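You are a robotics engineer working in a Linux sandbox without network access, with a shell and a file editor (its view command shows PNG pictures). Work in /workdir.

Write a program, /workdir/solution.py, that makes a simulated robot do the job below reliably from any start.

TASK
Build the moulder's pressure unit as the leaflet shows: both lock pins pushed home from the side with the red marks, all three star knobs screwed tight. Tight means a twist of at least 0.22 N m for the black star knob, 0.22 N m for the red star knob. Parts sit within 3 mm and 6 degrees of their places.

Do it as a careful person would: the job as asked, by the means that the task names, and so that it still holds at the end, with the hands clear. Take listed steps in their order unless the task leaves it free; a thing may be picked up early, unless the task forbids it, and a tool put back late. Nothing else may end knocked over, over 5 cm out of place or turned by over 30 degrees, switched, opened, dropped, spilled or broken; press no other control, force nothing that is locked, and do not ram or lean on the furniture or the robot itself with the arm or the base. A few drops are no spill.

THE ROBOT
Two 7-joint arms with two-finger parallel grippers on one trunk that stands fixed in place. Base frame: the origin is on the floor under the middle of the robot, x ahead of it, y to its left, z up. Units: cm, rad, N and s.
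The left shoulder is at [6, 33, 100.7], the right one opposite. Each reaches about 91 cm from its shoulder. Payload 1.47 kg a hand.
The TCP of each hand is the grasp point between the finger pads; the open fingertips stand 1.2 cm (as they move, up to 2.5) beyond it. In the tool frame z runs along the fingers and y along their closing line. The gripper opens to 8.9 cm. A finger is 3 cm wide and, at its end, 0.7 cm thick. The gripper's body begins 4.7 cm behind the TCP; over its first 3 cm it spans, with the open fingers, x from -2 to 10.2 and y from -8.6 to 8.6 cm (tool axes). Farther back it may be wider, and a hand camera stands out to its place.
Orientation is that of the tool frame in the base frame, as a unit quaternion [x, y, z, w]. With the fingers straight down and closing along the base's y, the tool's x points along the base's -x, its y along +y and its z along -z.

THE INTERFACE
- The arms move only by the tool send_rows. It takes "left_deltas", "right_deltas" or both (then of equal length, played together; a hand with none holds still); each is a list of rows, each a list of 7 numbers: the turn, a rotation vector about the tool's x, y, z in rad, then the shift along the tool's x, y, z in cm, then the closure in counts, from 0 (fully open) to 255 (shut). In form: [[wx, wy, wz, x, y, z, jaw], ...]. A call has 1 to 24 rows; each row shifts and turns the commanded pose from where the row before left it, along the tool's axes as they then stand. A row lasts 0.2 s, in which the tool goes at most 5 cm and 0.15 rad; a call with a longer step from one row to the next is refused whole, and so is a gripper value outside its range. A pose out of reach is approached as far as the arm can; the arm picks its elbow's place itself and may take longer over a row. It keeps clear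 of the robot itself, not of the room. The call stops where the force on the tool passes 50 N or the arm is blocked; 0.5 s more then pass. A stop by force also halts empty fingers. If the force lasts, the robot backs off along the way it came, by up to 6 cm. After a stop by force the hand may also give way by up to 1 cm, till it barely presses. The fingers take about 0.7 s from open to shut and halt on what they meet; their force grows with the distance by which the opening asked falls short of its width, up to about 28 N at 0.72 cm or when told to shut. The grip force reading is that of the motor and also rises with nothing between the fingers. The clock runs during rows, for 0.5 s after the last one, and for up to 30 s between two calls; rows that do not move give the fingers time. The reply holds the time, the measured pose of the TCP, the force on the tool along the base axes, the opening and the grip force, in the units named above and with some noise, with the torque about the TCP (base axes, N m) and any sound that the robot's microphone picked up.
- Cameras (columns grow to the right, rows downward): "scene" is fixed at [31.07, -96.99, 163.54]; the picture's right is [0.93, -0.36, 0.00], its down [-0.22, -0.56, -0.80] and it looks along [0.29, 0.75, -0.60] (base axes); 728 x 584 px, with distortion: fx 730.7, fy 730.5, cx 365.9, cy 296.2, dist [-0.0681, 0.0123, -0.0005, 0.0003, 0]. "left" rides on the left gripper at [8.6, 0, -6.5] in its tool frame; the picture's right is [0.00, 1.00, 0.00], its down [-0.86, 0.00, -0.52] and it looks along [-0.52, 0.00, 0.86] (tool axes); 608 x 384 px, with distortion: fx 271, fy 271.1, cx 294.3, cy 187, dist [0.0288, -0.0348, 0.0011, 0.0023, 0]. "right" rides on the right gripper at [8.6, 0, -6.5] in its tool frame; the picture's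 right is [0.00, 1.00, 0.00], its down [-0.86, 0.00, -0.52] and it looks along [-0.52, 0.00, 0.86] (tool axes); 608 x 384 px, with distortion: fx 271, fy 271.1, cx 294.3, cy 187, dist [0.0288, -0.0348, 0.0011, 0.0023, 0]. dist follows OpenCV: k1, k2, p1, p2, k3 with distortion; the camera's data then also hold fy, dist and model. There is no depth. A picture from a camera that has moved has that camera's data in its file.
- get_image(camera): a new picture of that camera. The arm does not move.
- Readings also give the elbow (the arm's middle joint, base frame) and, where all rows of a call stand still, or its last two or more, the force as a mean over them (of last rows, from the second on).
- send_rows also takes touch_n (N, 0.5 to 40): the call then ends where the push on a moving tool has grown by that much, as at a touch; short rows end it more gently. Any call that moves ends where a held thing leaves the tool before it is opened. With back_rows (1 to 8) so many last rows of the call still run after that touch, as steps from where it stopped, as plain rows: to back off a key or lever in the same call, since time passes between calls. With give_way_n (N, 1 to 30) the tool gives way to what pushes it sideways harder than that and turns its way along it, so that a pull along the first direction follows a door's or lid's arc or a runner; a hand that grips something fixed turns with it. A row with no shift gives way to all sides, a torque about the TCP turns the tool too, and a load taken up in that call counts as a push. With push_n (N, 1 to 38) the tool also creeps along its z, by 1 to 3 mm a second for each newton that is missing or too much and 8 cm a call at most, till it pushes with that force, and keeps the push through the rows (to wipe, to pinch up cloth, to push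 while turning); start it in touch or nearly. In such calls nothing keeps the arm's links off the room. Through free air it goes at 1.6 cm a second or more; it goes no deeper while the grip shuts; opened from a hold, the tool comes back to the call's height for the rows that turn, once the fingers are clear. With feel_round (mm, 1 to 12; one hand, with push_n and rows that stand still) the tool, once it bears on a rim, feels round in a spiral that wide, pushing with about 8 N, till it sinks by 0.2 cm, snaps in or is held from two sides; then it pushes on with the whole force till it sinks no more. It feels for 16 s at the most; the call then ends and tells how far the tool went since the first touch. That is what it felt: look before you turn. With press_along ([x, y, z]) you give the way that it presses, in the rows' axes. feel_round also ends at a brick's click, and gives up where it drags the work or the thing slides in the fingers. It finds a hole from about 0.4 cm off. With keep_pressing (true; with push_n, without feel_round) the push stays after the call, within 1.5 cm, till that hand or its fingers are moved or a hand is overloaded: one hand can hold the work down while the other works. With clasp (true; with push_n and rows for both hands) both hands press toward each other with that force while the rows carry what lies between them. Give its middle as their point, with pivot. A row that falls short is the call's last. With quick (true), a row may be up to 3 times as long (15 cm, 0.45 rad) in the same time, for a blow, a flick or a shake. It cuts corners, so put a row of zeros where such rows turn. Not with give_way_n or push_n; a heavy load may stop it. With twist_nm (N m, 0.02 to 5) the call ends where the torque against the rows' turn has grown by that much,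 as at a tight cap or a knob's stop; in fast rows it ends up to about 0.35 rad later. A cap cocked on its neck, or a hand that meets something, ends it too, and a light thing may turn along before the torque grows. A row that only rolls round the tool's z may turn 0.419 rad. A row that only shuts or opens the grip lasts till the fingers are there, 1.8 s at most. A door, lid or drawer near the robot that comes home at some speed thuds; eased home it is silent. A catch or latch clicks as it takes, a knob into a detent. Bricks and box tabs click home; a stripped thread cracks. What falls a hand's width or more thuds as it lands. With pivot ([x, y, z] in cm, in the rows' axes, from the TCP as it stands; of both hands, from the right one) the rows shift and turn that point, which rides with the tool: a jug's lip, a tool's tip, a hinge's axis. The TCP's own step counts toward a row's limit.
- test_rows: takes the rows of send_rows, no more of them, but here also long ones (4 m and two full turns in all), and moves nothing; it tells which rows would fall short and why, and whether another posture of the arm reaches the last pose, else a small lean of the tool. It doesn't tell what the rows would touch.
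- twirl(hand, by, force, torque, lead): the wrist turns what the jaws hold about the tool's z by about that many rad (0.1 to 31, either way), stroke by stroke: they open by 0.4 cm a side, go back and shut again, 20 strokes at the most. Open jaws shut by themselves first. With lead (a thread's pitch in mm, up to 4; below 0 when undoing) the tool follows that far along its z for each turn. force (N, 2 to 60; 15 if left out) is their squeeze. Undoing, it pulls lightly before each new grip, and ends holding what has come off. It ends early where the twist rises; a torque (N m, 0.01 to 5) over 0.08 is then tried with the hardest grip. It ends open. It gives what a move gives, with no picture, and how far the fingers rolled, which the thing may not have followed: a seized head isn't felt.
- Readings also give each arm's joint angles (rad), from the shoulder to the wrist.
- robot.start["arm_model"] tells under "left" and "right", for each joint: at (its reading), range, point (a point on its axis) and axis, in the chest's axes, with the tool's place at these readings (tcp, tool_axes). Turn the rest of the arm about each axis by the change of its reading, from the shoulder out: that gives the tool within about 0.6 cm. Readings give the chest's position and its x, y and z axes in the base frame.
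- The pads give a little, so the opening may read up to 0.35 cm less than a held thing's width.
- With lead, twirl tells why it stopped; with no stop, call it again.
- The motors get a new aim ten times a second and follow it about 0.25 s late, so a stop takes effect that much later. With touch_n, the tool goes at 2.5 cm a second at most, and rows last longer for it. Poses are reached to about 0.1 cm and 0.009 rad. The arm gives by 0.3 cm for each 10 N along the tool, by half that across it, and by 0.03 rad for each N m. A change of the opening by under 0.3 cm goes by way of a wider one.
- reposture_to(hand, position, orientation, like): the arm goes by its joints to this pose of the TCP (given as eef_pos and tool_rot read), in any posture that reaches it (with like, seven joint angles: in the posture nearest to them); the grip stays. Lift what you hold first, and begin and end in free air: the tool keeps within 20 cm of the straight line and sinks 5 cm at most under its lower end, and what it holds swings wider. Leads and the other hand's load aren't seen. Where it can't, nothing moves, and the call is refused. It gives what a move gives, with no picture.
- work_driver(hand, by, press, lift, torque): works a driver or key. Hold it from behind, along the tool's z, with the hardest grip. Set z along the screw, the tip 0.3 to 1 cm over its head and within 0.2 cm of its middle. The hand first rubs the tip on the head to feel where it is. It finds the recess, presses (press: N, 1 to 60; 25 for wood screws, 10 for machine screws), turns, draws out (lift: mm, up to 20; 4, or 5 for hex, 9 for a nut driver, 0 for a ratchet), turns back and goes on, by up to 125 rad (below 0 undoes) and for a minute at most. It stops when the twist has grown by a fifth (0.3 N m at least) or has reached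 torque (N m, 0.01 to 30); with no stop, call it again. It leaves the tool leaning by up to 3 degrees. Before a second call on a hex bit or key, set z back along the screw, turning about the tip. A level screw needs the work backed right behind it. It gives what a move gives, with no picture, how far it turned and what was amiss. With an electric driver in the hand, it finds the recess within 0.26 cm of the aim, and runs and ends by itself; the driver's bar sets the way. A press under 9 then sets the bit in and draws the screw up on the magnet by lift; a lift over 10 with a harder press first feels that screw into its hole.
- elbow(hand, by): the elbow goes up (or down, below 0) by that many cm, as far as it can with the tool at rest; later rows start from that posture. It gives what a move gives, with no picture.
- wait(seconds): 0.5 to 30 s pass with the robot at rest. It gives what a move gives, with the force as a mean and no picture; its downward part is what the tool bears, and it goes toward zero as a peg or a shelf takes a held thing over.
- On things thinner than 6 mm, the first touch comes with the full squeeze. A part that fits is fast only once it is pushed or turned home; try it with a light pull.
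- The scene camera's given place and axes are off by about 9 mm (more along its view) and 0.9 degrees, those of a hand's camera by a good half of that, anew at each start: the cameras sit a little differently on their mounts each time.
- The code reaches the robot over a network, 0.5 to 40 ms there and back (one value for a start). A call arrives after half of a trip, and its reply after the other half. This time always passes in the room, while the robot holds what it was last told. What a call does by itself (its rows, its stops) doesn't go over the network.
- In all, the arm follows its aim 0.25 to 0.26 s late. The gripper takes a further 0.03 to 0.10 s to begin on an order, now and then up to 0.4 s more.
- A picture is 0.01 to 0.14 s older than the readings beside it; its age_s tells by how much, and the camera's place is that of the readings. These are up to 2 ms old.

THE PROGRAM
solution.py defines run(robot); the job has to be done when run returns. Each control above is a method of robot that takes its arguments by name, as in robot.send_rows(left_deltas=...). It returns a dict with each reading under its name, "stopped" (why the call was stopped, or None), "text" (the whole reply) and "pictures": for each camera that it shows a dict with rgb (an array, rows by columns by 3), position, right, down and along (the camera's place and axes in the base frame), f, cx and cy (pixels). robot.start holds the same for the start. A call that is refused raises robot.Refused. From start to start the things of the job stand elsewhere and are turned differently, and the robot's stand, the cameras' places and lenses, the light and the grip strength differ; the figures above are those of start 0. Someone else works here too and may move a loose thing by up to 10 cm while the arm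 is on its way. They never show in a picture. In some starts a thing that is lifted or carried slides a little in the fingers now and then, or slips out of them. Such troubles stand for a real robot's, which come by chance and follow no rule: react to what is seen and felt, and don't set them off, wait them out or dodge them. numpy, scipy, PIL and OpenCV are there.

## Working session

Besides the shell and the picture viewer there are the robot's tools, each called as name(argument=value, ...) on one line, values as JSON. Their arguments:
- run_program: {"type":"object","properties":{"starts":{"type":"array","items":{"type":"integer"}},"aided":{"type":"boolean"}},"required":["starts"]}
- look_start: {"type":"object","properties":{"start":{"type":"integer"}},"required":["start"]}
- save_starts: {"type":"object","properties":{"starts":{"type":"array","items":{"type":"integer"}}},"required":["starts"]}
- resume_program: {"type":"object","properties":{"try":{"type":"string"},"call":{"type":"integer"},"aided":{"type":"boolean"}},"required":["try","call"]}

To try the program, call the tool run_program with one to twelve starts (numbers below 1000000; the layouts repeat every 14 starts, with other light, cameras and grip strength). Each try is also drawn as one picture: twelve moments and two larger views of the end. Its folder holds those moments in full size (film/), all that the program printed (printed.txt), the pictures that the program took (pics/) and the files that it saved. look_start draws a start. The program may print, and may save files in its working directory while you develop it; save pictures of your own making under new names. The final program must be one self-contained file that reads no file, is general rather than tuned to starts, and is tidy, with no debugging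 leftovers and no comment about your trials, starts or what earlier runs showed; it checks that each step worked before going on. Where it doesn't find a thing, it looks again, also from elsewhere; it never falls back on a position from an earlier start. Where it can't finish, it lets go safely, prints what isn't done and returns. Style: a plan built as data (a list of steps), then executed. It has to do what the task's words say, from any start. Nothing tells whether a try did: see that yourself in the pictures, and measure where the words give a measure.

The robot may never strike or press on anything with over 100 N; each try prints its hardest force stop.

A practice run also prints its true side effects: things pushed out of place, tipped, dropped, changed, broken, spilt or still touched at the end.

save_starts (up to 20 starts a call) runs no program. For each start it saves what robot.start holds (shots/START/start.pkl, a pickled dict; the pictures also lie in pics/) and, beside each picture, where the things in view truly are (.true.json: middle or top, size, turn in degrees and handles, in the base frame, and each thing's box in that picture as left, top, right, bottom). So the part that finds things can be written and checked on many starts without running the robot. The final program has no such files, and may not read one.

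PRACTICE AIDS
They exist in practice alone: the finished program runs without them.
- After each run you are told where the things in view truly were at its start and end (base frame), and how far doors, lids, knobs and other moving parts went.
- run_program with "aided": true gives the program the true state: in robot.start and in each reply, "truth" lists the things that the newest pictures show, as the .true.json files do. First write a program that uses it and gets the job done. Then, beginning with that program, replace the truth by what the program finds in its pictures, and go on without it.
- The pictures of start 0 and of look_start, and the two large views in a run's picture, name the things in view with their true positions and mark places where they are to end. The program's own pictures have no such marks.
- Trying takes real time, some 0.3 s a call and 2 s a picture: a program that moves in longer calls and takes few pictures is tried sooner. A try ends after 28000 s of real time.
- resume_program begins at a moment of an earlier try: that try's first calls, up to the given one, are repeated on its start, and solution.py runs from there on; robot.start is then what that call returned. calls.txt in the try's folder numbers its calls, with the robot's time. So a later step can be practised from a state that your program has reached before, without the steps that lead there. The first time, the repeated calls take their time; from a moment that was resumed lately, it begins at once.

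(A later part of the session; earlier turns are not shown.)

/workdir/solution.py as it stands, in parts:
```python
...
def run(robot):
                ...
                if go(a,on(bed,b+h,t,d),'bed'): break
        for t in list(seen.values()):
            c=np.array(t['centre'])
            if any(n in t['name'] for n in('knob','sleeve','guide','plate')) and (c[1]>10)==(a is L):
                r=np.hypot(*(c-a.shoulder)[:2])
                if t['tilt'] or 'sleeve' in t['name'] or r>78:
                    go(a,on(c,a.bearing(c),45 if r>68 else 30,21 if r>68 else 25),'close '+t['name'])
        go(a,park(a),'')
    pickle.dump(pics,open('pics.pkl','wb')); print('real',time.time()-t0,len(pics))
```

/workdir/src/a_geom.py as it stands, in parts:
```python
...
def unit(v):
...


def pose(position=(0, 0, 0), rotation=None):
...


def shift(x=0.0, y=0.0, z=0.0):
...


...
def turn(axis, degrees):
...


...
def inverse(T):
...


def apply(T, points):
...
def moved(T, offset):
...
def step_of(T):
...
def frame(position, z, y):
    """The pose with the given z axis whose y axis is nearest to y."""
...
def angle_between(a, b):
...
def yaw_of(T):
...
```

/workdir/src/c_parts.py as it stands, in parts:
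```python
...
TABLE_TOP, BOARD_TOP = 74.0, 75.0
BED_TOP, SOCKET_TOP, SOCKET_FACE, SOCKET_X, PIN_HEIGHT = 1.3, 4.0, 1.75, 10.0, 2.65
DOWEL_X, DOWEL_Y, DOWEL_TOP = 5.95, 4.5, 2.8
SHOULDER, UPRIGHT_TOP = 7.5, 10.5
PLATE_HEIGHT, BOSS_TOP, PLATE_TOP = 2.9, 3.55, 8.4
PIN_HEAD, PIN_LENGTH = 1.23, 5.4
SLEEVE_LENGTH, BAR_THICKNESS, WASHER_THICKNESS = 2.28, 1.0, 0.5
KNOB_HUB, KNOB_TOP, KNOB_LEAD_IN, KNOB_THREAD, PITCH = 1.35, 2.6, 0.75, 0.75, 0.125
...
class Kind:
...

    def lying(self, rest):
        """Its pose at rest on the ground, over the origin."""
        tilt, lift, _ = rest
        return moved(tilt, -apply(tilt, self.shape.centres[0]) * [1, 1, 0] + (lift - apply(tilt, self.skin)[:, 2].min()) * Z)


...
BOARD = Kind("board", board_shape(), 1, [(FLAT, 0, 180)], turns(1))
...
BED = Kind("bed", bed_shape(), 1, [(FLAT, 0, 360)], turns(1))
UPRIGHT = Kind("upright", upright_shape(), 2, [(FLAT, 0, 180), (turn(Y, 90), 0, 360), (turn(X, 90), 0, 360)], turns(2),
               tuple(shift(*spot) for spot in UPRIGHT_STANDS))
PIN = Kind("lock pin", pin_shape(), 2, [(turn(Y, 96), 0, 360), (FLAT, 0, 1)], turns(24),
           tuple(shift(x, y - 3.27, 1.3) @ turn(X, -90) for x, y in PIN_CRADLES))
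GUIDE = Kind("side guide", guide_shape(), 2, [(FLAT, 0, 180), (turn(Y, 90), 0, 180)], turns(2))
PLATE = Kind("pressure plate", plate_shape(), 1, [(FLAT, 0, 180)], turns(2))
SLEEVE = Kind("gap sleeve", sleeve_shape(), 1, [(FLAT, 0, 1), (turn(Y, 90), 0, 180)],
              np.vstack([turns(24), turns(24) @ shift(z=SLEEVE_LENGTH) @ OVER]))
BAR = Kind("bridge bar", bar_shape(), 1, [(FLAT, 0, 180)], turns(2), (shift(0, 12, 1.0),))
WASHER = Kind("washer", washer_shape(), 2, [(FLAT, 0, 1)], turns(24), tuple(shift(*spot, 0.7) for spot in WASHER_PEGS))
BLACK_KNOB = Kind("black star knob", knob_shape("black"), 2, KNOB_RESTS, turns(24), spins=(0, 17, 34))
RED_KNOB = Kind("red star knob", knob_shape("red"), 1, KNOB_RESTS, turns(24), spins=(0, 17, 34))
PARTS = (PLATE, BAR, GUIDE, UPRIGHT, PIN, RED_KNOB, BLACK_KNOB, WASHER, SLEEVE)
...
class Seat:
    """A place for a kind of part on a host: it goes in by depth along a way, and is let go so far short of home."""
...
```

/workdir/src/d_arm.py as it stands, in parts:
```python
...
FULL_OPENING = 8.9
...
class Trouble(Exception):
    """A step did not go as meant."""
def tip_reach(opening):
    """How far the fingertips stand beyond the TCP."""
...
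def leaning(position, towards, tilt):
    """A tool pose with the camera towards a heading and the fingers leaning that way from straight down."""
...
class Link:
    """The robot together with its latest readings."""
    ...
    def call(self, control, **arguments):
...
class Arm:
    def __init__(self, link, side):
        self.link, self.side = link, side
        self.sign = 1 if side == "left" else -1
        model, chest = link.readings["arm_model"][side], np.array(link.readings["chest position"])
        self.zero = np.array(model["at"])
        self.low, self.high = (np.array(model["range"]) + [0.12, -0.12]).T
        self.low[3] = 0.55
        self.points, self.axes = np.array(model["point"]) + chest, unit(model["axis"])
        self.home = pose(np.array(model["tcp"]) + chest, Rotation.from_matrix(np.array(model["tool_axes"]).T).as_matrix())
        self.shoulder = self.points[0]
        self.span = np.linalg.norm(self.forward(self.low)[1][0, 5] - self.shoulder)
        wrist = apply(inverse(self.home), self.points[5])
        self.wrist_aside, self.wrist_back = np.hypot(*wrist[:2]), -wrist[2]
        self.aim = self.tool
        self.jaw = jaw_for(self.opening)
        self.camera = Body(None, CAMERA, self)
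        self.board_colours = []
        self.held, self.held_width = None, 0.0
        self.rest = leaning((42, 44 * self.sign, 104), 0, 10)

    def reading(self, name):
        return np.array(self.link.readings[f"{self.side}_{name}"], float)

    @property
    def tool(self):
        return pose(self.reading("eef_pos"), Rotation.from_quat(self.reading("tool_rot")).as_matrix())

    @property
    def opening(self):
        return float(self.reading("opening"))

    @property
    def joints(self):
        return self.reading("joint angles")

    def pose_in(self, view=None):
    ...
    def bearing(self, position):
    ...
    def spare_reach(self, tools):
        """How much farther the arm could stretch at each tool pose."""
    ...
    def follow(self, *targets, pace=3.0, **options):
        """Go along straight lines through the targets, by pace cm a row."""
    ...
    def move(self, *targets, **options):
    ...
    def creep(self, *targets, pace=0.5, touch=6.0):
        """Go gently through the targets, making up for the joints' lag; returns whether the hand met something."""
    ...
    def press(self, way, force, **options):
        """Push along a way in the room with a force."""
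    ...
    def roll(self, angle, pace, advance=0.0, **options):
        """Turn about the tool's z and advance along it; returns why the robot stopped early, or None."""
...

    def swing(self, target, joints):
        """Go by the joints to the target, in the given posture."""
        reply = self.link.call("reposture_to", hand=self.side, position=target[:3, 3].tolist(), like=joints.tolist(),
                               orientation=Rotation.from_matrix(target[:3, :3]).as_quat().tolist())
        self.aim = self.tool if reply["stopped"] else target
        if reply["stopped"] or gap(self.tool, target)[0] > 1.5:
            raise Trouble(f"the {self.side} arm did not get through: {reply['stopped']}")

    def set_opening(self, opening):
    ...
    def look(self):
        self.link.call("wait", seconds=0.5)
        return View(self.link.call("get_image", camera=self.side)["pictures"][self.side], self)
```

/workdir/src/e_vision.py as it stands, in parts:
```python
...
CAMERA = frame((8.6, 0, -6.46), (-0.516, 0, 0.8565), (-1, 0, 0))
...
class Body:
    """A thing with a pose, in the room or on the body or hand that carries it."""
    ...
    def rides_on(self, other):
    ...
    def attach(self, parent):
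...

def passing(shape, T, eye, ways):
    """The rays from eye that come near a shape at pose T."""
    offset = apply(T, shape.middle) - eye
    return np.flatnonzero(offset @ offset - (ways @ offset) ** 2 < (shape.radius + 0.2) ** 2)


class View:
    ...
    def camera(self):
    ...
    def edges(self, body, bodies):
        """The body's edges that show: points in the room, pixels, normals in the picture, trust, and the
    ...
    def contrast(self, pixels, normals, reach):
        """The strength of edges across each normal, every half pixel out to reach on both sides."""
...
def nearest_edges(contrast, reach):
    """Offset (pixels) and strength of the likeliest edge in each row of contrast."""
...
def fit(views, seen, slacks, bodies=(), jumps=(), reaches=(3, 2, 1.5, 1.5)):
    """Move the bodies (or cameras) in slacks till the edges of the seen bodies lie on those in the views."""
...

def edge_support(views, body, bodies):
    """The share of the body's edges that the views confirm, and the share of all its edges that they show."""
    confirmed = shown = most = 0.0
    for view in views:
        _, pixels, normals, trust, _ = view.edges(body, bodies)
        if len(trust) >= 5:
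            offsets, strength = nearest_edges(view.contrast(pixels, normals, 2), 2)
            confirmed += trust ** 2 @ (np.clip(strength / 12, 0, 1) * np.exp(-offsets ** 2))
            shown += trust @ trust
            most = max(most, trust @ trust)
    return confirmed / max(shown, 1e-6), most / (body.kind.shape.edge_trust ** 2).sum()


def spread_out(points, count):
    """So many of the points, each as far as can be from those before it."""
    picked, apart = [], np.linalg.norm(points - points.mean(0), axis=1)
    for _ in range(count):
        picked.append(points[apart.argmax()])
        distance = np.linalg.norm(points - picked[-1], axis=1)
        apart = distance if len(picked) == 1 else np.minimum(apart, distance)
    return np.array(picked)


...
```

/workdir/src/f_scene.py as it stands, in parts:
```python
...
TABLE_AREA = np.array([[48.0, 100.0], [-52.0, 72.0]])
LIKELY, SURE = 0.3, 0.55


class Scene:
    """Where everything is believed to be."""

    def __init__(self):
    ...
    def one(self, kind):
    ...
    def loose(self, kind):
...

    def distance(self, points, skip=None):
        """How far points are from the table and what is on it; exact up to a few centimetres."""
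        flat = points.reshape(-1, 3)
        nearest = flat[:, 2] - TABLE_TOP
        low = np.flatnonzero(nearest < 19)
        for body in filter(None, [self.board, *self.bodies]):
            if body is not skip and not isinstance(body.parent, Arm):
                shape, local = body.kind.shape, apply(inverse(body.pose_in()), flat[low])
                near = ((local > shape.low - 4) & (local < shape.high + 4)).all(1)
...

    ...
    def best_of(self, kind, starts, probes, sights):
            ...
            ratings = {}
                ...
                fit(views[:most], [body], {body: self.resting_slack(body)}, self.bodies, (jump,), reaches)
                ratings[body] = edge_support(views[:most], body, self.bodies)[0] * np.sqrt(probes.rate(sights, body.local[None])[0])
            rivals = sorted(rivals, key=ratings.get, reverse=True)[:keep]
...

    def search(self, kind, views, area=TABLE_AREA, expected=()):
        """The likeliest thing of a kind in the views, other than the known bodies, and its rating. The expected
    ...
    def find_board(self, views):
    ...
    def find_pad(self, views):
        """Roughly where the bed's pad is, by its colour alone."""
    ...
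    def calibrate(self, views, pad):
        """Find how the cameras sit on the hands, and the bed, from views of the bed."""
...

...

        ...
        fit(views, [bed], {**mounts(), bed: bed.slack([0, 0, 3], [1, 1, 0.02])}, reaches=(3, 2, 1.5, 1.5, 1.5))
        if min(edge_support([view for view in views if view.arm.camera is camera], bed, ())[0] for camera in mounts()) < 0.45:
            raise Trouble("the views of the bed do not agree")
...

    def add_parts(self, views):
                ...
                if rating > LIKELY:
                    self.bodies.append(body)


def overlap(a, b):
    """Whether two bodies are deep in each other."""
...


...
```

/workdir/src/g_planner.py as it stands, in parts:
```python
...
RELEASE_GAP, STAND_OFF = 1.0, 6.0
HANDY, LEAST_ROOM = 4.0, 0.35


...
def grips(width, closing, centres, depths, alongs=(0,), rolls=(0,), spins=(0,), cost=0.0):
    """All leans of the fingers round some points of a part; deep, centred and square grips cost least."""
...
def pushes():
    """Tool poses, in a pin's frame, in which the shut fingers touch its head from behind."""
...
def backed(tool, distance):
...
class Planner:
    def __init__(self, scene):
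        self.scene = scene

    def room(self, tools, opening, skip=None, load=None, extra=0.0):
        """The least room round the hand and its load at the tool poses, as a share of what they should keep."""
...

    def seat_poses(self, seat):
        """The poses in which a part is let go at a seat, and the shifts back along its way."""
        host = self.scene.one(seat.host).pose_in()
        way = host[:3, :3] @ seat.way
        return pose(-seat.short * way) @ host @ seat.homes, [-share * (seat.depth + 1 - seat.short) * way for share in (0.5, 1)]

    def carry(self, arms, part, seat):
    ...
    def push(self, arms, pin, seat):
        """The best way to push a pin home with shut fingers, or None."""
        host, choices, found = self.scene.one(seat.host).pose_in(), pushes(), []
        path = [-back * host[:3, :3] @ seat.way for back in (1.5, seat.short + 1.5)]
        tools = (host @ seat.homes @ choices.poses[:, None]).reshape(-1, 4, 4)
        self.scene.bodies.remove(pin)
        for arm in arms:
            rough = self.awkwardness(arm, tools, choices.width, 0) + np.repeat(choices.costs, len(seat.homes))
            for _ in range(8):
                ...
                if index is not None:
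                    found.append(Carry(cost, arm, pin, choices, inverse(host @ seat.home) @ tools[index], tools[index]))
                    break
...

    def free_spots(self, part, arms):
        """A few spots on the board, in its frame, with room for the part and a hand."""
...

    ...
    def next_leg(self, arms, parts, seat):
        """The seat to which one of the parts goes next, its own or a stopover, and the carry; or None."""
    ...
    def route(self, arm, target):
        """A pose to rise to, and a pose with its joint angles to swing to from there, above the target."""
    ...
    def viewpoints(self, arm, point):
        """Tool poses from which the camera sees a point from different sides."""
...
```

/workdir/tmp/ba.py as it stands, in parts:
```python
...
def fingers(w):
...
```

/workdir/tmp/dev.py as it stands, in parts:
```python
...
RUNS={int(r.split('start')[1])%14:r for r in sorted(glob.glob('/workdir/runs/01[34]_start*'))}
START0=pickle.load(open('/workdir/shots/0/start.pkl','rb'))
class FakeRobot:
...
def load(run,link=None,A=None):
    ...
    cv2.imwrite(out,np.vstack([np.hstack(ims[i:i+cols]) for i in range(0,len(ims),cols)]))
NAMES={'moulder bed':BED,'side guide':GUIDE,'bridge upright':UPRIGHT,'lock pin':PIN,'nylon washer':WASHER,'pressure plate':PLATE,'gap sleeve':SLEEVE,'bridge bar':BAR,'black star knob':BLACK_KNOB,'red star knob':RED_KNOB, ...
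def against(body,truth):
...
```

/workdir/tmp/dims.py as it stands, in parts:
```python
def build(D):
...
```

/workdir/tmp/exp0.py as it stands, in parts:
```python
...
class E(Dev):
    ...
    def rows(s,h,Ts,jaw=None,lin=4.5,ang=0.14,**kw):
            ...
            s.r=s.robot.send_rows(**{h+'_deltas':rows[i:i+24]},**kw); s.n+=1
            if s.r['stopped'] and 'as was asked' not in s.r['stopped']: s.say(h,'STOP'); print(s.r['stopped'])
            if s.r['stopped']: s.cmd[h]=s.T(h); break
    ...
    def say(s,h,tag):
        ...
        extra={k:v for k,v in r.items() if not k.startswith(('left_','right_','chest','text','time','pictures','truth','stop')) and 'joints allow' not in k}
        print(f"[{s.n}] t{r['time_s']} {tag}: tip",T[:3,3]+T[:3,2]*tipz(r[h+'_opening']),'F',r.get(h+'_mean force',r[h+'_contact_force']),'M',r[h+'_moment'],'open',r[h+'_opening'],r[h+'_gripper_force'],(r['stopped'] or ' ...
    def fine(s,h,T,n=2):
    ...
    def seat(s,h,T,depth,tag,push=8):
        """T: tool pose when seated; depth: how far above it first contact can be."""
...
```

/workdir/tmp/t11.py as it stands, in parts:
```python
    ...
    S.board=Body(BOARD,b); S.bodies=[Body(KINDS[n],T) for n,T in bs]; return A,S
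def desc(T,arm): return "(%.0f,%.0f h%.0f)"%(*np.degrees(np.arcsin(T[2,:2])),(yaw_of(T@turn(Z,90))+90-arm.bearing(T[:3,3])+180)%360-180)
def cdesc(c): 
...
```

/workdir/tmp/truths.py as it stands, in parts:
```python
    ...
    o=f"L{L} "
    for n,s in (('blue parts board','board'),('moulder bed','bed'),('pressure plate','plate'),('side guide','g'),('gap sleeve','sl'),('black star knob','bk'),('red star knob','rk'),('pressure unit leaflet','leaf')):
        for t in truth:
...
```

```bash
cd /workdir && python - <<'EOF'
p='src/c_parts.py'; s=open(p).read()
s=s.replace('''    def lying(self, rest):''','''    def nearest_like(self, T, other):
        """Of the poses that serve as well as T, the one nearest to the other."""
        poses = T @ self.alike
        best = poses[np.einsum("nij,ij->n", poses[:, :3, :3], other[:3, :3]).argmax()]
        return frame(best[:3, 3], best[:3, 2], other[:3, 1]) if self.round else best

    def misfit(self, T, other):
        """How far apart (cm, degrees) two poses of it are in effect."""
        middle = pose(self.shape.middle * Z)
        return gap(self.nearest_like(T, other) @ middle, other @ middle)

    def lying(self, rest):''')
open(p,'w').write(s)

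p='src/e_vision.py'; s=open(p).read()
s=s.replace('''def passing(''','''def joined(*slacks):
    return np.linalg.cholesky(sum(slack @ slack.T for slack in slacks) + 1e-12 * np.eye(6))


def passing(''')
open(p,'w').write(s)

p='src/f_scene.py'; s=open(p).read()
s=s.replace("LIKELY, SURE = 0.3, 0.55\n","""LIKELY, SURE = 0.3, 0.55

# How far a part may be from its seat: turns (degrees) about and shifts (cm) along its own axes.
PLAY = {BED: ([0, 0, 0.3], [0.1, 0.1, 0.05]), PLATE: ([0, 0, 0.4], [0.06, 0.15, 0.02]), BAR: ([0, 0, 0.2], [0.05, 0.05, 0.02]),
        UPRIGHT: ([0.2, 0.2, 0.5], [0.03, 0.03, 0]), PIN: ([0, 0, 0], [0.02, 0.02, 0.15]), GUIDE: ([0, 0, 0.2], [0.03, 0.03, 0])}
""")
s=s.replace('''def overlap(a, b):''','''    def unit(self):
        return [body for body in self.bodies if body.rides_on(self.one(BED))]

    def track_unit(self, view, cm=0.3, degrees=1.0):
        """Fit the bed and the parts on it to a view; returns how well the view bears them out."""
        bed, members = self.one(BED), self.unit()
        fit([view], members, {bed: bed.slack([0, 0, degrees], [cm, cm, 0.02])}, self.bodies, (int(20 * cm), 4), (2,))
        slacks = {body: body.slack(*PLAY[body.kind], body.pose_in()) for body in members if body.kind in PLAY}
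        fit([view], members, slacks, self.bodies, reaches=(2, 1.5, 1.5))
        return edge_support([view], members, self.bodies)[0]

    def track(self, view, part, about, trials):
        """Fit a part to a view, from each of some (start, degrees, cm, handicap) with that slack about a frame;
        returns how well the view bears out the best of them."""
        found = []
        for (start, degrees, cm, handicap), spin in itertools.product(trials, part.kind.spins):
            part.local = start @ turn(Z, spin)
            slack = joined(part.slack(degrees, cm, about), part.slack([0, 0, 8 * part.kind.round], [0, 0, 0], part.pose_in()))
            fit([view], [part], {part: slack}, self.bodies, (int(3 + 30 * max(cm)), 4), (3, 2, 1.5, 1.5))
            support = edge_support([view], [part], self.bodies)[0]
            found.append((support - handicap, support, part.local))
        _, support, part.local = max(found, key=lambda trial: trial[0])
        return support

    def track_held(self, view, part):
        """Fit a part in the hand, where it was or where it may have slid."""
        trials = [(part.local, [1.0, 1.5, 1.0], [0.15, 0.06, 0.15], 0), (part.local, [5, 7, 2], [0.6, 0.1, 0.6], 0.06)]
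        return self.track(view, part, view.arm.tool @ shift(z=2), trials)

    def track_placed(self, view, part):
        """Fit a part that has been let go, where it should be or nearby."""
        trials = [(part.local, [1, 1, 1], [0.1, 0.1, 0.1], 0), (part.local, [5, 5, 3], [0.5, 0.5, 0.5], 0.08)]
        return self.track(view, part, pose(apply(part.pose_in(), part.kind.shape.middle)), trials)


def overlap(a, b):''').replace("self.bodies.append(body)\n\n\n    def unit","self.bodies.append(body)\n\n    def unit")
s=s.replace("edge_support(views[:most], body, self.bodies)","edge_support(views[:most], [body], self.bodies)").replace("is camera], bed, ())","is camera], [bed], ())")
open(p,'w').write(s)

p='src/e_vision.py'; s=open(p).read()
i=s.index('def edge_support'); j=s.index('def spread_out')
s=s[:i]+'''def edge_support(views, seen, bodies):
    """The share of the seen bodies' edges that the views confirm, and how many edges they show."""
    confirmed = shown = 0.0
    for view, body in itertools.product(views, seen):
        _, pixels, normals, trust, _ = view.edges(body, bodies)
        if len(trust) >= 5:
            offsets, strength = nearest_edges(view.contrast(pixels, normals, 2), 2)
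            confirmed += trust ** 2 @ (np.clip(strength / 12, 0, 1) * np.exp(-offsets ** 2))
            shown += trust @ trust
    return confirmed / max(shown, 8), shown


'''+s[j:]
open(p,'w').write(s)

p='src/g_planner.py'; s=open(p).read()
s=s.replace('''    def seat_poses(self, seat):
        """The poses in which a part is let go at a seat, and the shifts back along its way."""
        host = self.scene.one(seat.host).pose_in()
        way = host[:3, :3] @ seat.way
        return pose(-seat.short * way) @ host @ seat.homes, [-share * (seat.depth + 1 - seat.short) * way for share in (0.5, 1)]
''','''    def seat_poses(self, seat):
        """The poses in which a part is let go at a seat, and shifts back from there along its way."""
        home, way = self.scene.locate(seat)
        return moved(home, -seat.short * way) @ seat.kind.alike, [-share * (seat.depth + 1 - seat.short) * way for share in (0.5, 1)]
''')
s=s.replace('''        host, choices, found = self.scene.one(seat.host).pose_in(), pushes(), []
        path = [-back * host[:3, :3] @ seat.way for back in (1.5, seat.short + 1.5)]
        tools = (host @ seat.homes @ choices.poses[:, None]).reshape(-1, 4, 4)''','''        (home, way), choices, found = self.scene.locate(seat), pushes(), []
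        path = [-back * way for back in (1.5, seat.short + 1.5)]
        tools = (home @ PIN.alike @ choices.poses[:, None]).reshape(-1, 4, 4)''')
s=s.replace("len(seat.homes))","len(PIN.alike))").replace("inverse(host @ seat.home) @ tools[index]","inverse(home) @ tools[index]")
s=s.replace('''    def free_spots(''','''    def over_knob(self, arms, centre):
        """The arm and tool pose, as upright as can be, from which a knob's star can be turned far."""
        for tilt in range(0, 19, 3):
            tools = [backed(leaning(centre, arm.bearing(centre), tilt), tip_reach(4.15) - 1.0) for arm in arms]
            spare = [arm.spare_reach(np.array([tool, backed(tool, STAND_OFF)])).min() for arm, tool in zip(arms, tools)]
            if max(spare) > 0.7:
                return arms[np.argmax(spare)], tools[np.argmax(spare)] @ turn(Z, -np.degrees(STROKE / 2))
        raise Trouble("the knob is out of reach")

    def free_spots(''')
s=s.replace("HANDY, LEAST_ROOM = 4.0, 0.35","HANDY, LEAST_ROOM = 4.0, 0.35\nSTROKE = 5.2")
open(p,'w').write(s)
p='src/c_parts.py'; s=open(p).read()
s=s.replace('''
    @property
    def homes(self):
        return self.home @ self.kind.alike
''','')
open(p,'w').write(s)
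p='src/f_scene.py'; s=open(p).read()
s=s.replace('''    def distance(self, points, skip=None):''','''    def locate(self, seat):
        """A seat's pose, and the way into it, in the room."""
        host = self.one(seat.host).pose_in()
        return host @ seat.home, host[:3, :3] @ seat.way

    def distance(self, points, skip=None):''')
open(p,'w').write(s)
EOF
cat > src/h_job.py <<'EOF'

# ---------------------------------------------------------------- the work

SURVEY_Y = {"left": (42, 14), "right": (-30, -6)}
SNUG, TIGHT = 0.12, 0.32
KNOB_OPEN, KNOB_LIGHT = 5.4, 3.95
TRIES = 5


class Job:
    def __init__(self, robot):
        link = Link(robot)
        self.arms = [Arm(link, side) for side in ("left", "right")]
        self.scene = Scene()
        self.planner = Planner(self.scene)
        self.seated, self.last_seen = {}, {}

    # Getting about

    def go(self, arm, target):
        distance, angle = gap(arm.aim, target)
        if distance > 2.5 or angle > 15:
            top, over, joints = self.planner.route(arm, target)
            if gap(arm.aim, top)[0] > 0.1:
                arm.move(top, pace=1.5)
            arm.swing(over, joints)
        if max(gap(arm.aim, target)) > 0.02 and arm.creep(target, pace=1.0):
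            raise Trouble(f"the {arm.side} hand met something on its way")

    def park(self, arm):
        if gap(arm.aim, arm.rest)[0] > 3:
            self.go(arm, arm.rest)

    def travel(self, arm, target):
        for other in self.arms:
            if other is not arm:
                self.park(other)
        self.go(arm, target)

    # Looking

    def view_from(self, arm, tool):
        self.travel(arm, tool)
        return arm.look()

    def survey(self, arm):
        """Views of the arm's half of the table."""
        outer, inner = SURVEY_Y[arm.side]
        arm.set_opening(FULL_OPENING)
        for x, y, tilt in ((57, outer, 35), (57, inner, 35), (68, inner, 45), (68, outer, 45)):
            lean = leaning((0, 0, 0), 0, tilt)
            yield self.view_from(arm, moved(lean, (x, y, 107) - (lean @ CAMERA)[:3, 3]))

    def views_of(self, arm, point, count):
        """Views of a point from different sides."""
        for tool in self.planner.viewpoints(arm, point)[:count]:
            yield self.view_from(arm, tool)

    def take_stock(self):
        """Find the bed, how the cameras sit, the board and the parts."""
        scene, overview, close, pad = self.scene, [], [], None
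        scene.bodies.clear()
        for arm in self.arms:
            arm.camera.local = CAMERA
            overview += self.survey(arm)
            pad = pad or scene.find_pad(overview)
            close += self.views_of(arm, pad.local[:3, 3] + BED_TOP * Z, 4)
        scene.bodies.append(scene.calibrate(overview + close, pad))
        scene.find_board(overview)
        scene.add_parts(overview)

    def lose(self, part):
        self.scene.bodies.remove(part)
        self.seated = {seat: other for seat, other in self.seated.items() if other is not part}
        self.last_seen[part.kind] = part.pose_in()[:3, 3]

    def look_for(self, kind, expected):
        """Find a missing part: round where it was last seen, then all over the table."""
        spot = np.r_[self.last_seen.get(kind, self.scene.one(BED).local[:3, 3])[:2], BOARD_TOP + 1]
        arms = sorted(self.arms, key=lambda arm: np.linalg.norm(arm.shoulder - spot))
        arms[0].set_opening(FULL_OPENING)
        views, found, rating = [], None, 0
        for more in (self.views_of(arms[0], spot, 3), *map(self.survey, arms)):
            views += more
            found, rating = self.scene.search(kind, views, expected=expected)
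            if rating > SURE:
                break
        if rating < LIKELY:
            raise Trouble(f"a {kind.name} is nowhere to be seen")
        self.scene.bodies.append(found)

    def refind(self, part, view):
        """Fit a lying part to a close view; it may have been moved."""
        self.lose(part)
        area = part.local[:2, 3:] + np.array([-14, 14])
        found, rating = self.scene.search(part.kind, [view], area, [part.local])
        if rating < LIKELY:
            raise Trouble(f"the {part.kind.name} is not where it was")
        part.local = found.local
        self.scene.bodies.append(part)

    def sight_unit(self, arm):
        view = arm.look()
        if self.scene.track_unit(view) < 0.3:
            raise Trouble("the unit is not where it was")
        return view

    def inspect(self, arm, part, expected):
        """Make sure from pictures that a part on the unit has the expected pose."""
        host = part.parent
        for tool in (None, *self.planner.viewpoints(arm, (host.pose_in() @ expected)[:3, 3])[:2]):
            if tool is not None:
                self.travel(arm, tool)
            part.local = expected
            view = self.sight_unit(arm)
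            part.local = expected
            support = self.scene.track_placed(view, part)
            distance, angle = part.kind.misfit(part.local, expected)
            if support > 0.4 and distance < 0.28 and angle < 5:
                part.local = frame(expected[:3, 3], expected[:3, 2], part.local[:3, 1]) if part.kind.round else expected
                self.scene.track_unit(view)
                return
        raise Trouble(f"the {part.kind.name} does not sit right")

    # Handling

    def pick(self, carry):
        """Take a part up; returns False if it turns out to lie otherwise than planned."""
        arm, part, kind, planned = carry.arm, carry.part, carry.part.kind, carry.part.local
        arm.set_opening(carry.grips.width + carry.grips.gap)
        self.refind(part, self.view_from(arm, backed(planned @ carry.grip, STAND_OFF)))
        distance, angle = kind.misfit(part.local, planned)
        if distance > 0.6 or angle > 8:
            return False
        target = kind.nearest_like(part.local, planned) @ carry.grip
        arm.creep(backed(target, 3), pace=1.0) or arm.creep(backed(target, 2), target)
        if gap(arm.tool, target)[0] > 0.35:
            raise Trouble(f"the fingers met something by the {kind.name}")
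        arm.set_opening(0)
        if abs(arm.opening - carry.grips.width) > 0.4:
            raise Trouble(f"the fingers missed the {kind.name}")
        part.parent, part.local = arm, inverse(target) @ part.local
        arm.held, arm.held_width = part, arm.opening
        arm.move(moved(arm.aim, 2 * Z), pace=0.5)
        return True

    def check_hold(self, arm):
        if abs(arm.opening - arm.held_width) > 0.5:
            raise Trouble(f"the {arm.held.kind.name} slipped from the fingers")

    def line_up(self, arm, seat, goal):
        """Hold the part before its seat, and correct the goal from pictures till they agree with it."""
        part = arm.held
        for _ in range(5):
            self.travel(arm, moved(goal, -(seat.depth - seat.short + 1.2) * self.scene.locate(seat)[1]))
            self.check_hold(arm)
            self.scene.track_held(arm.look() if seat.host is BOARD else self.sight_unit(arm), part)
            home, way = self.scene.locate(seat)
            home = part.kind.nearest_like(moved(home, -seat.short * way), goal @ part.local)
            distance, angle = gap(goal @ part.local, home)
            goal = home @ inverse(part.local)
            if distance < 0.3 and angle < 2:
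                return goal
            if distance > 1 or angle > 6:
                goal = self.planner.goal(arm, seat)
            if goal is None:
                break
        raise Trouble(f"the {part.kind.name} cannot be lined up as it is held")

    def press_in(self, arm, seat, goal):
        """Bring the part in by touch; returns whether it went in, and draws it back if not."""
        way, depth = self.scene.locate(seat)[1], seat.depth - seat.short
        beyond = moved(goal, (0.0 if seat.short else 0.4) * way)

        def left():
            return (goal - arm.tool)[:3, 3] @ way

        if not arm.creep(moved(goal, -(depth + 0.4) * way), touch=4):
            arm.creep(moved(goal, -(depth + 0.15) * way), beyond, pace=0.25, touch=4)
        if seat.host is BOARD:
            return True
        if left() > max(depth - 0.4, 0.3):
            arm.press(way, 8, feel_round=3)
        if 0.3 < left() < depth - 0.4:
            arm.creep(moved(arm.tool, (left() + 0.2) * way), pace=0.2, touch=12)
        self.check_hold(arm)
        if left() < 0.3:
            return True
        arm.move(moved(arm.tool, (left() - depth - 1.2) * way), pace=0.5)
        return False

    def release(self, arm):
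        part, arm.held = arm.held, None
        part.attach(None)
        arm.set_opening(arm.held_width + RELEASE_GAP)
        arm.move(backed(arm.aim, 1.5), backed(arm.aim, STAND_OFF), pace=1.5)
        return part

    def deliver(self, arm, seat, goal):
        """Put the part in the hand into a seat and let go."""
        for offset in (0, 0.12, -0.12):
            goal = self.line_up(arm, seat, goal)
            aside = np.cross(self.scene.locate(seat)[1], unit((arm.tool[:3, 1]))) * offset
            if self.press_in(arm, seat, moved(goal, aside)):
                return self.release(arm)
        raise Trouble(f"the {arm.held.kind.name} does not go in")

    def set_aside(self, arm):
        """Lay what the hand holds on a free spot."""
        kind = arm.held.kind
        for rest, spot in itertools.product(kind.rests, self.planner.free_spots(arm.held, [arm])):
            for yaw in range(0, rest[2], 30):
                stop = Seat(kind, BOARD, shift(*spot) @ turn(Z, yaw) @ kind.lying(rest), 0)
                goal = self.planner.goal(arm, stop)
                if goal is not None:
                    return self.deliver(arm, stop, goal)
        raise Trouble(f"there is no place for the {kind.name}")

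    def fetch(self, seat):
        """Get a part for the seat into a hand; returns the arm and its goal."""
        kind = seat.kind
        for arm in self.arms:
            if arm.held:
                goal = self.planner.goal(arm, seat) if arm.held.kind is kind else None
                if goal is not None:
                    return arm, goal
                self.set_aside(arm)
        for _ in range(8):
            if not self.scene.loose(kind) or kind in self.last_seen and sum(body.kind is kind for body in self.scene.bodies) < kind.count:
                self.look_for(kind, [self.scene.locate(seat)[0]])
            leg = self.planner.next_leg(self.arms, self.scene.loose(kind), seat)
            if leg is None:
                break
            stop, carry = leg
            if self.pick(carry):
                if stop is seat:
                    return carry.arm, carry.goal
                self.deliver(carry.arm, stop, carry.goal)
        raise Trouble(f"there is no way to bring the {kind.name} to its place")

    # The steps

    def fit_part(self, seat):
        if seat in self.seated:
            return
        arm, goal = self.fetch(seat)
        part = self.seated[seat] = self.deliver(arm, seat, goal)
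        part.attach(self.scene.one(seat.host))
        expected = part.kind.nearest_like(seat.home, part.local)
        if seat.kind is PIN:
            part.local = moved(expected, (part.local - expected)[:3, 3] @ seat.way * seat.way)
            return
        try:
            self.inspect(arm, part, expected)
        except Trouble:
            self.lose(part)
            raise

    def lock(self, seat):
        """Put a pin in, and push it home with shut fingers."""
        self.fit_part(seat)
        pin = self.seated[seat]
        push = self.planner.push(self.arms, pin, seat)
        if push is None:
            raise Trouble("the pin's head is out of reach")
        arm, back = push.arm, (seat.home - pin.local)[:3, 3] @ seat.way + 1.0
        arm.set_opening(0)
        self.travel(arm, backed(moved(push.goal, -back * self.scene.locate(seat)[1]), STAND_OFF))
        self.sight_unit(arm)
        home, way = self.scene.locate(seat)
        goal = home @ push.grip
        if arm.creep(moved(goal, -back * way), pace=1.0):
            raise Trouble("the fingers met something by the pin")
        arm.creep(moved(goal, -0.5 * way), touch=8) or arm.creep(moved(goal, 0.5 * way), pace=0.15, touch=8)
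        clear = moved(arm.tool, -way)
        arm.move(clear, backed(clear, STAND_OFF), pace=1.5)
        self.inspect(arm, pin, seat.home)

    def run_down(self, arm, start):
        """Turn a knob with light strokes till it is snug."""
        sunk, advance = 0.0, PITCH * STROKE / (2 * np.pi)
        for _ in range(12):
            arm.set_opening(KNOB_LIGHT)
            snug = arm.roll(STROKE, 0.4, advance, twist_nm=SNUG)
            sunk = min(sunk + advance, KNOB_THREAD)
            arm.set_opening(KNOB_OPEN)
            arm.roll_back(moved(start, -sunk * Z))
            if snug:
                return

    def tighten(self, arm):
        """Turn a knob in small steps with a hard grip till it resists enough; returns whether it did."""
        free = arm.twist()
        arm.set_opening(0)
        twist = 0.0
        for _ in range(40):
            arm.roll(0.05 if twist > 0.15 else 0.1, 0.03)
            twist = arm.twist() - free
            if twist > TIGHT:
                break
        arm.set_opening(KNOB_OPEN)
        return twist > TIGHT

    def fasten(self, seat):
        """Put a knob on its stud and screw it tight."""
        self.fit_part(seat)
        knob = self.seated[seat]
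        arm, start = self.planner.over_knob(self.arms, apply(knob.pose_in(), 2 * Z))
        arm.set_opening(KNOB_OPEN)
        self.travel(arm, backed(start, STAND_OFF))
        before = knob.pose_in()
        self.sight_unit(arm)
        start = moved(start, (knob.pose_in() - before)[:3, 3])
        if arm.creep(backed(start, 2.5), pace=1.0) or arm.creep(backed(start, 2.0), start):
            raise Trouble("the fingers met something by the knob")
        self.run_down(arm, start)
        tight = self.tighten(arm)
        arm.move(backed(arm.aim, STAND_OFF), pace=1.5)
        self.inspect(arm, knob, moved(seat.home, -KNOB_THREAD * Z))
        if not tight:
            raise Trouble(f"the {knob.kind.name} is not tight")

    def recover(self):
        """After trouble: note what has left the fingers, and draw empty hands back."""
        for arm in self.arms:
            arm.aim = arm.tool
            if arm.held and abs(arm.opening - arm.held_width) > 0.5:
                self.lose(arm.held)
                arm.held = None
            if not arm.held and self.planner.room(arm.tool, arm.opening, extra=2.0) < 1:
                arm.set_opening(min(arm.opening + RELEASE_GAP, FULL_OPENING))
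                arm.follow(backed(arm.aim, STAND_OFF), pace=1.0)

    def attempt(self, step):
        for _ in range(TRIES):
            try:
                step.action(self, *step.arguments)
                return True
            except Trouble as trouble:
                print(f"{step.name}: {trouble}")
                self.recover()
        return False

    def withdraw(self):
        for arm in self.arms:
            try:
                if arm.held:
                    self.set_aside(arm)
                self.park(arm)
            except Trouble as trouble:
                print(f"The {arm.side} hand is not clear: {trouble}")


# ---------------------------------------------------------------- the plan


@dataclass
class Step:
    name: str
    action: object
    arguments: tuple = ()


def steps(name, action, seats):
    return [Step(name if len(seats) == 1 else f"{name} {number + 1}", action, (seat,)) for number, seat in enumerate(seats)]


ENDS = (SOCKET_X, -SOCKET_X)
STUD_ABOVE_BAR = UPRIGHT_TOP - SHOULDER
PIN_SEATS = [Seat(PIN, BED, shift(x, -SOCKET_FACE - PIN_HEAD, PIN_HEIGHT) @ turn(X, -90), PIN_LENGTH - PIN_HEAD, 1.7, Y) for x in ENDS]
PLAN = [
    Step("look over the table", Job.take_stock),
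    *steps("stand upright", Job.fit_part, [Seat(UPRIGHT, BED, shift(x, 0, BED_TOP), SOCKET_TOP - BED_TOP) for x in ENDS]),
    *steps("push in lock pin", Job.lock, PIN_SEATS),
    *steps("put on side guide", Job.fit_part, [Seat(GUIDE, BED, shift(x, 0, BED_TOP), DOWEL_TOP - BED_TOP) for x in (DOWEL_X, -DOWEL_X)]),
    *steps("lay in the pressure plate", Job.fit_part, [Seat(PLATE, BED, shift(z=PLATE_HEIGHT), 0.6)]),
    *steps("put on the gap sleeve", Job.fit_part, [Seat(SLEEVE, PLATE, shift(z=BOSS_TOP), PLATE_TOP - BOSS_TOP)]),
    *steps("put on the bridge bar", Job.fit_part, [Seat(BAR, BED, shift(z=BED_TOP + SHOULDER), STUD_ABOVE_BAR)]),
    *steps("put on washer", Job.fit_part, [Seat(WASHER, BAR, shift(x, 0, BAR_THICKNESS), STUD_ABOVE_BAR - BAR_THICKNESS, 0.5) for x in ENDS]),
    *steps("screw on black star knob", Job.fasten, [Seat(BLACK_KNOB, BAR, shift(x, 0, STUD_ABOVE_BAR - KNOB_LEAD_IN), KNOB_LEAD_IN) for x in ENDS]),
    *steps("screw on the red star knob", Job.fasten, [Seat(RED_KNOB, BAR, shift(z=BAR_THICKNESS + KNOB_THREAD), KNOB_LEAD_IN)]),
    *steps("press home lock pin", Job.lock, PIN_SEATS),
]


def run(robot):
    job = Job(robot)
    for number, step in enumerate(PLAN):
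        if not job.attempt(step):
            print("Not done:", "; ".join(later.name for later in PLAN[number:]))
            break
    else:
        print("The pressure unit is built.")
    job.withdraw()
EOF
python - <<'EOF'
p='/workdir/src/d_arm.py'; s=open(p).read()
s=s.replace('''    def swing(self''','''    def roll_back(self, target):
        """Go to a pose that differs from the present one by less than a turn backward about the tool's z."""
        angle = (np.radians(yaw_of(inverse(self.aim) @ target)) - 0.3) % (2 * np.pi) - 2 * np.pi + 0.3
        self.roll(angle, 0.4)
        self.move(target)

    def twist(self):
        """The torque about the vertical on the hand at rest."""
        self.link.call("wait", seconds=0.5)
        return self.reading("moment")[2]

    def swing(self''')
open(p,'w').write(s)
EOF
cat > tmp/devwrap.py <<'EOF'
# dev-only logging: wraps the job's methods, saves pictures and states
import pickle,time,traceback
np.set_printoptions(precision=2,suppress=True,linewidth=200)
DEV=dict(pics=[],truth=[],calls=0,t0=time.time(),states={})
NAMES={'moulder bed':BED,'side guide':GUIDE,'bridge upright':UPRIGHT,'lock pin':PIN,'nylon washer':WASHER,'pressure plate':PLATE,'gap sleeve':SLEEVE,'bridge bar':BAR,'black star knob':BLACK_KNOB,'red star knob':RED_KNOB,'blue parts board':BOARD}
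KINDS={k.name:k for k in NAMES.values()}
LOG=open('log.txt','w')
def log(*a):
    j=DEV.get('job'); t=j.arms[0].link.readings['time_s'] if j else 0
    print(f"[{DEV['calls']} {t:.0f}s]",*a,file=LOG,flush=True)
_print=print
def print(*a,**k):
    _print(*a,**k)
    if 'file' not in k: log('!!',*a)
def err(body):
    ts=[t for t in DEV['truth'] if NAMES.get(t['name']) is body.kind]
    if not ts: return ''
    T=body.pose_in(); c=apply(T,body.kind.shape.middle); t=min(ts,key=lambda t:np.linalg.norm(t['centre']-c))
    yaw='' if body.kind.round else ' y%.1f'%((yaw_of(T)-t['yaw']+90)%180-90)
    return f"err{c-t['centre']} t{angle_between(T[:3,2],Z):.0f}/{t['tilt']}{yaw}"
def snapshot(j):
    B=j.scene.bodies
    par=lambda b:None if b.parent is None else b.parent.side if isinstance(b.parent,Arm) else B.index(b.parent) if b.parent in B else None
    seats=[s.arguments[0] if s.arguments else None for s in PLAN]
    return dict(board=j.scene.board and j.scene.board.local,bodies=[(b.kind.name,b.local,par(b)) for b in B],seated={seats.index(s):B.index(b) for s,b in j.seated.items() if b in B},
        arms={a.side:(a.camera.local,list(a.board_colours),a.jaw,a.held_width,a.aim) for a in j.arms},calls=DEV['calls'])
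def restore(j,st):
    A={a.side:a for a in j.arms}; j.scene.board=None if st['board'] is None else Body(BOARD,st['board']); B=j.scene.bodies=[Body(KINDS[n],T) for n,T,_ in st['bodies']]
    for a in j.arms: a.held=None
    for b,(_,_,p) in zip(B,st['bodies']):
        b.parent=None if p is None else A[p] if isinstance(p,str) else B[p]
        if isinstance(p,str): A[p].held=b
    j.seated={PLAN[i].arguments[0]:B[k] for i,k in st['seated'].items()}
    for s,(c,bc,jaw,w,aim) in st['arms'].items(): a=A[s]; a.camera.local,a.board_colours,a.jaw,a.held_width,a.aim=c,list(bc),jaw,w,aim
def wrap(cls,name,after=None,before=None):
    f=getattr(cls,name)
    def g(self,*a,**k):
        pre=before(self,*a,**k) if before else None
        r=f(self,*a,**k)
        if after: after(self,r,pre,*a,**k)
        return r
    setattr(cls,name,g)
def on_call(self,r,pre,control,**k):
    DEV['calls']+=1
    if control=='get_image':
        DEV['truth']=r.get('truth') or []; s=k['camera']; p=dict(r['pictures'][s]); p['rgb']=cv2.imencode('.png',p['rgb'])[1]
        p.update(cam=s,truth=DEV['truth'],readings={k:v for k,v in self.readings.items() if k.startswith(('left','right'))},state=snapshot(DEV['job']))
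        with open('pics.pkl','ab') as f: pickle.dump(p,f)
        DEV['pics'].append(1)
    elif r['stopped'] and 'as was asked' not in r['stopped']: log('   stop:',r['stopped'][:150])
wrap(Link,'call',on_call)
pic=lambda:f"#{len(DEV['pics'])-1}"
def lean(T,arm): return "(%.0f,%.0f h%.0f)"%(*np.degrees(np.arcsin(T[2,:2].clip(-1,1))),(yaw_of(T@turn(Z,90))+90-arm.bearing(T[:3,3])+180)%360-180)
wrap(Scene,'search',lambda s,r,p,kind,*a,**k:log(f"  search {kind.name} {pic()} {r[1]:.2f}",r[0] and (r[0].local[:3,3],err(r[0]))) if len(a[0])!=8 or r[1]<0.5 else 0)
wrap(Scene,'track_unit',lambda s,r,p,v,*a,**k:log(f"  unit {pic()} {r:.2f} moved",step_of(inverse(p)@s.one(BED).local)[2:]*[57.3,1,1,1],err(s.one(BED))) if DEV.get('lastunit') is not v and not DEV.update(lastunit=v) else 0,lambda s,*a,**k:s.one(BED).local)
def moved_by(part,p):
    d=step_of(part.kind.nearest_like(part.local,p)@inverse(p)); c=apply(part.local,part.kind.shape.middle)-apply(p,part.kind.shape.middle); return f"d{c} r{np.degrees(d[:3]).round(1)}"
wrap(Scene,'track_held',lambda s,r,p,v,part:log(f"  held {pic()} {r:.2f}",moved_by(part,p),err(part),'open',v.arm.opening),lambda s,v,part:part.local)
wrap(Scene,'track_placed',lambda s,r,p,v,part:log(f"  placed {pic()} {r:.2f}",moved_by(part,p),err(part)),lambda s,v,part:part.local)
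wrap(Job,'pick',lambda j,r,p,c:log('  picked' if r else '  replan',c.arm.opening),lambda j,c:log(f" pick {c.part.kind.name} {c.arm.side} {c.cost:.1f} at {c.part.local[:3,3]}",lean(c.part.local@c.grip,c.arm),lean(c.goal,c.arm)))
wrap(Job,'press_in',lambda j,r,p,arm,seat,goal:log('  press_in',r,'off',(arm.tool-goal)[:3,3],'F',arm.reading('contact_force'),'M',arm.reading('moment')))
wrap(Arm,'press',lambda a,r,p,*x,**k:log('   felt: moved',(a.tool-p)[:3,3]),lambda a,*x,**k:a.tool)
wrap(Arm,'creep',lambda a,r,p,*t,**k:log('   touch',k.get('touch',6),'short',(a.tool-t[-1])[:3,3],'F',a.reading('contact_force')) if r else 0)
wrap(Arm,'twist',lambda a,r,p:DEV.setdefault('tw',[]).append(r))
wrap(Job,'tighten',lambda j,r,p,arm:log('  tighten',r,np.array(DEV.pop('tw'))))
wrap(Job,'run_down',lambda j,r,p,arm,start:log('  run_down',arm.side,lean(start,arm),'calls',DEV['calls']-p),lambda *a:DEV['calls'])
wrap(Job,'__init__',lambda j,r,p,robot:DEV.update(job=j))
def on_step(j,step):
    n=PLAN.index(step); log(f"== {n} {step.name} real {time.time()-DEV['t0']:.0f}"); DEV['states'][n]=snapshot(j); pickle.dump(DEV['states'],open('states.pkl','wb'))
wrap(Job,'attempt',None,on_step)
def dev_run(robot,resume=None,last=99):
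    if 'arm_model' not in robot.start: robot.start['arm_model']=pickle.load(open('/workdir/shots/0/start.pkl','rb'))['arm_model']
    job=Job(robot); first=0
    if resume:
        st=pickle.load(open(f'/workdir/runs/{resume[0]}/states.pkl','rb'))[resume[1]]; restore(job,st); first=resume[1]; DEV['calls']=st['calls']
    try:
        for step in PLAN[first:last+1]:
            if not job.attempt(step): print('Not done',step.name); break
        job.withdraw(); log('end real %.0f'%(time.time()-DEV['t0']))
    except Exception: print(traceback.format_exc())
EOF
cat > build.py <<'EOF'
"""python build.py            -> final solution.py
python build.py dev [args]  -> solution.py with logging"""
import glob,sys
s=''.join(open(f).read() for f in sorted(glob.glob('/workdir/src/*.py')))
if len(sys.argv)>1:
    s+='\n\n'+open('/workdir/tmp/devwrap.py').read()+f"\ndef run(robot): dev_run(robot,{sys.argv[2] if len(sys.argv)>2 else ''})\n"
compile(s,'solution.py','exec'); open('/workdir/solution.py','w').write(s); print(len(s.splitlines()),'lines')
EOF
python build.py dev 'last=6' && python -c "exec(open('solution.py').read())" && rm -f log.txt; python -m pyflakes solution.py 2>/dev/null | head
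```

```text
1879 lines
```

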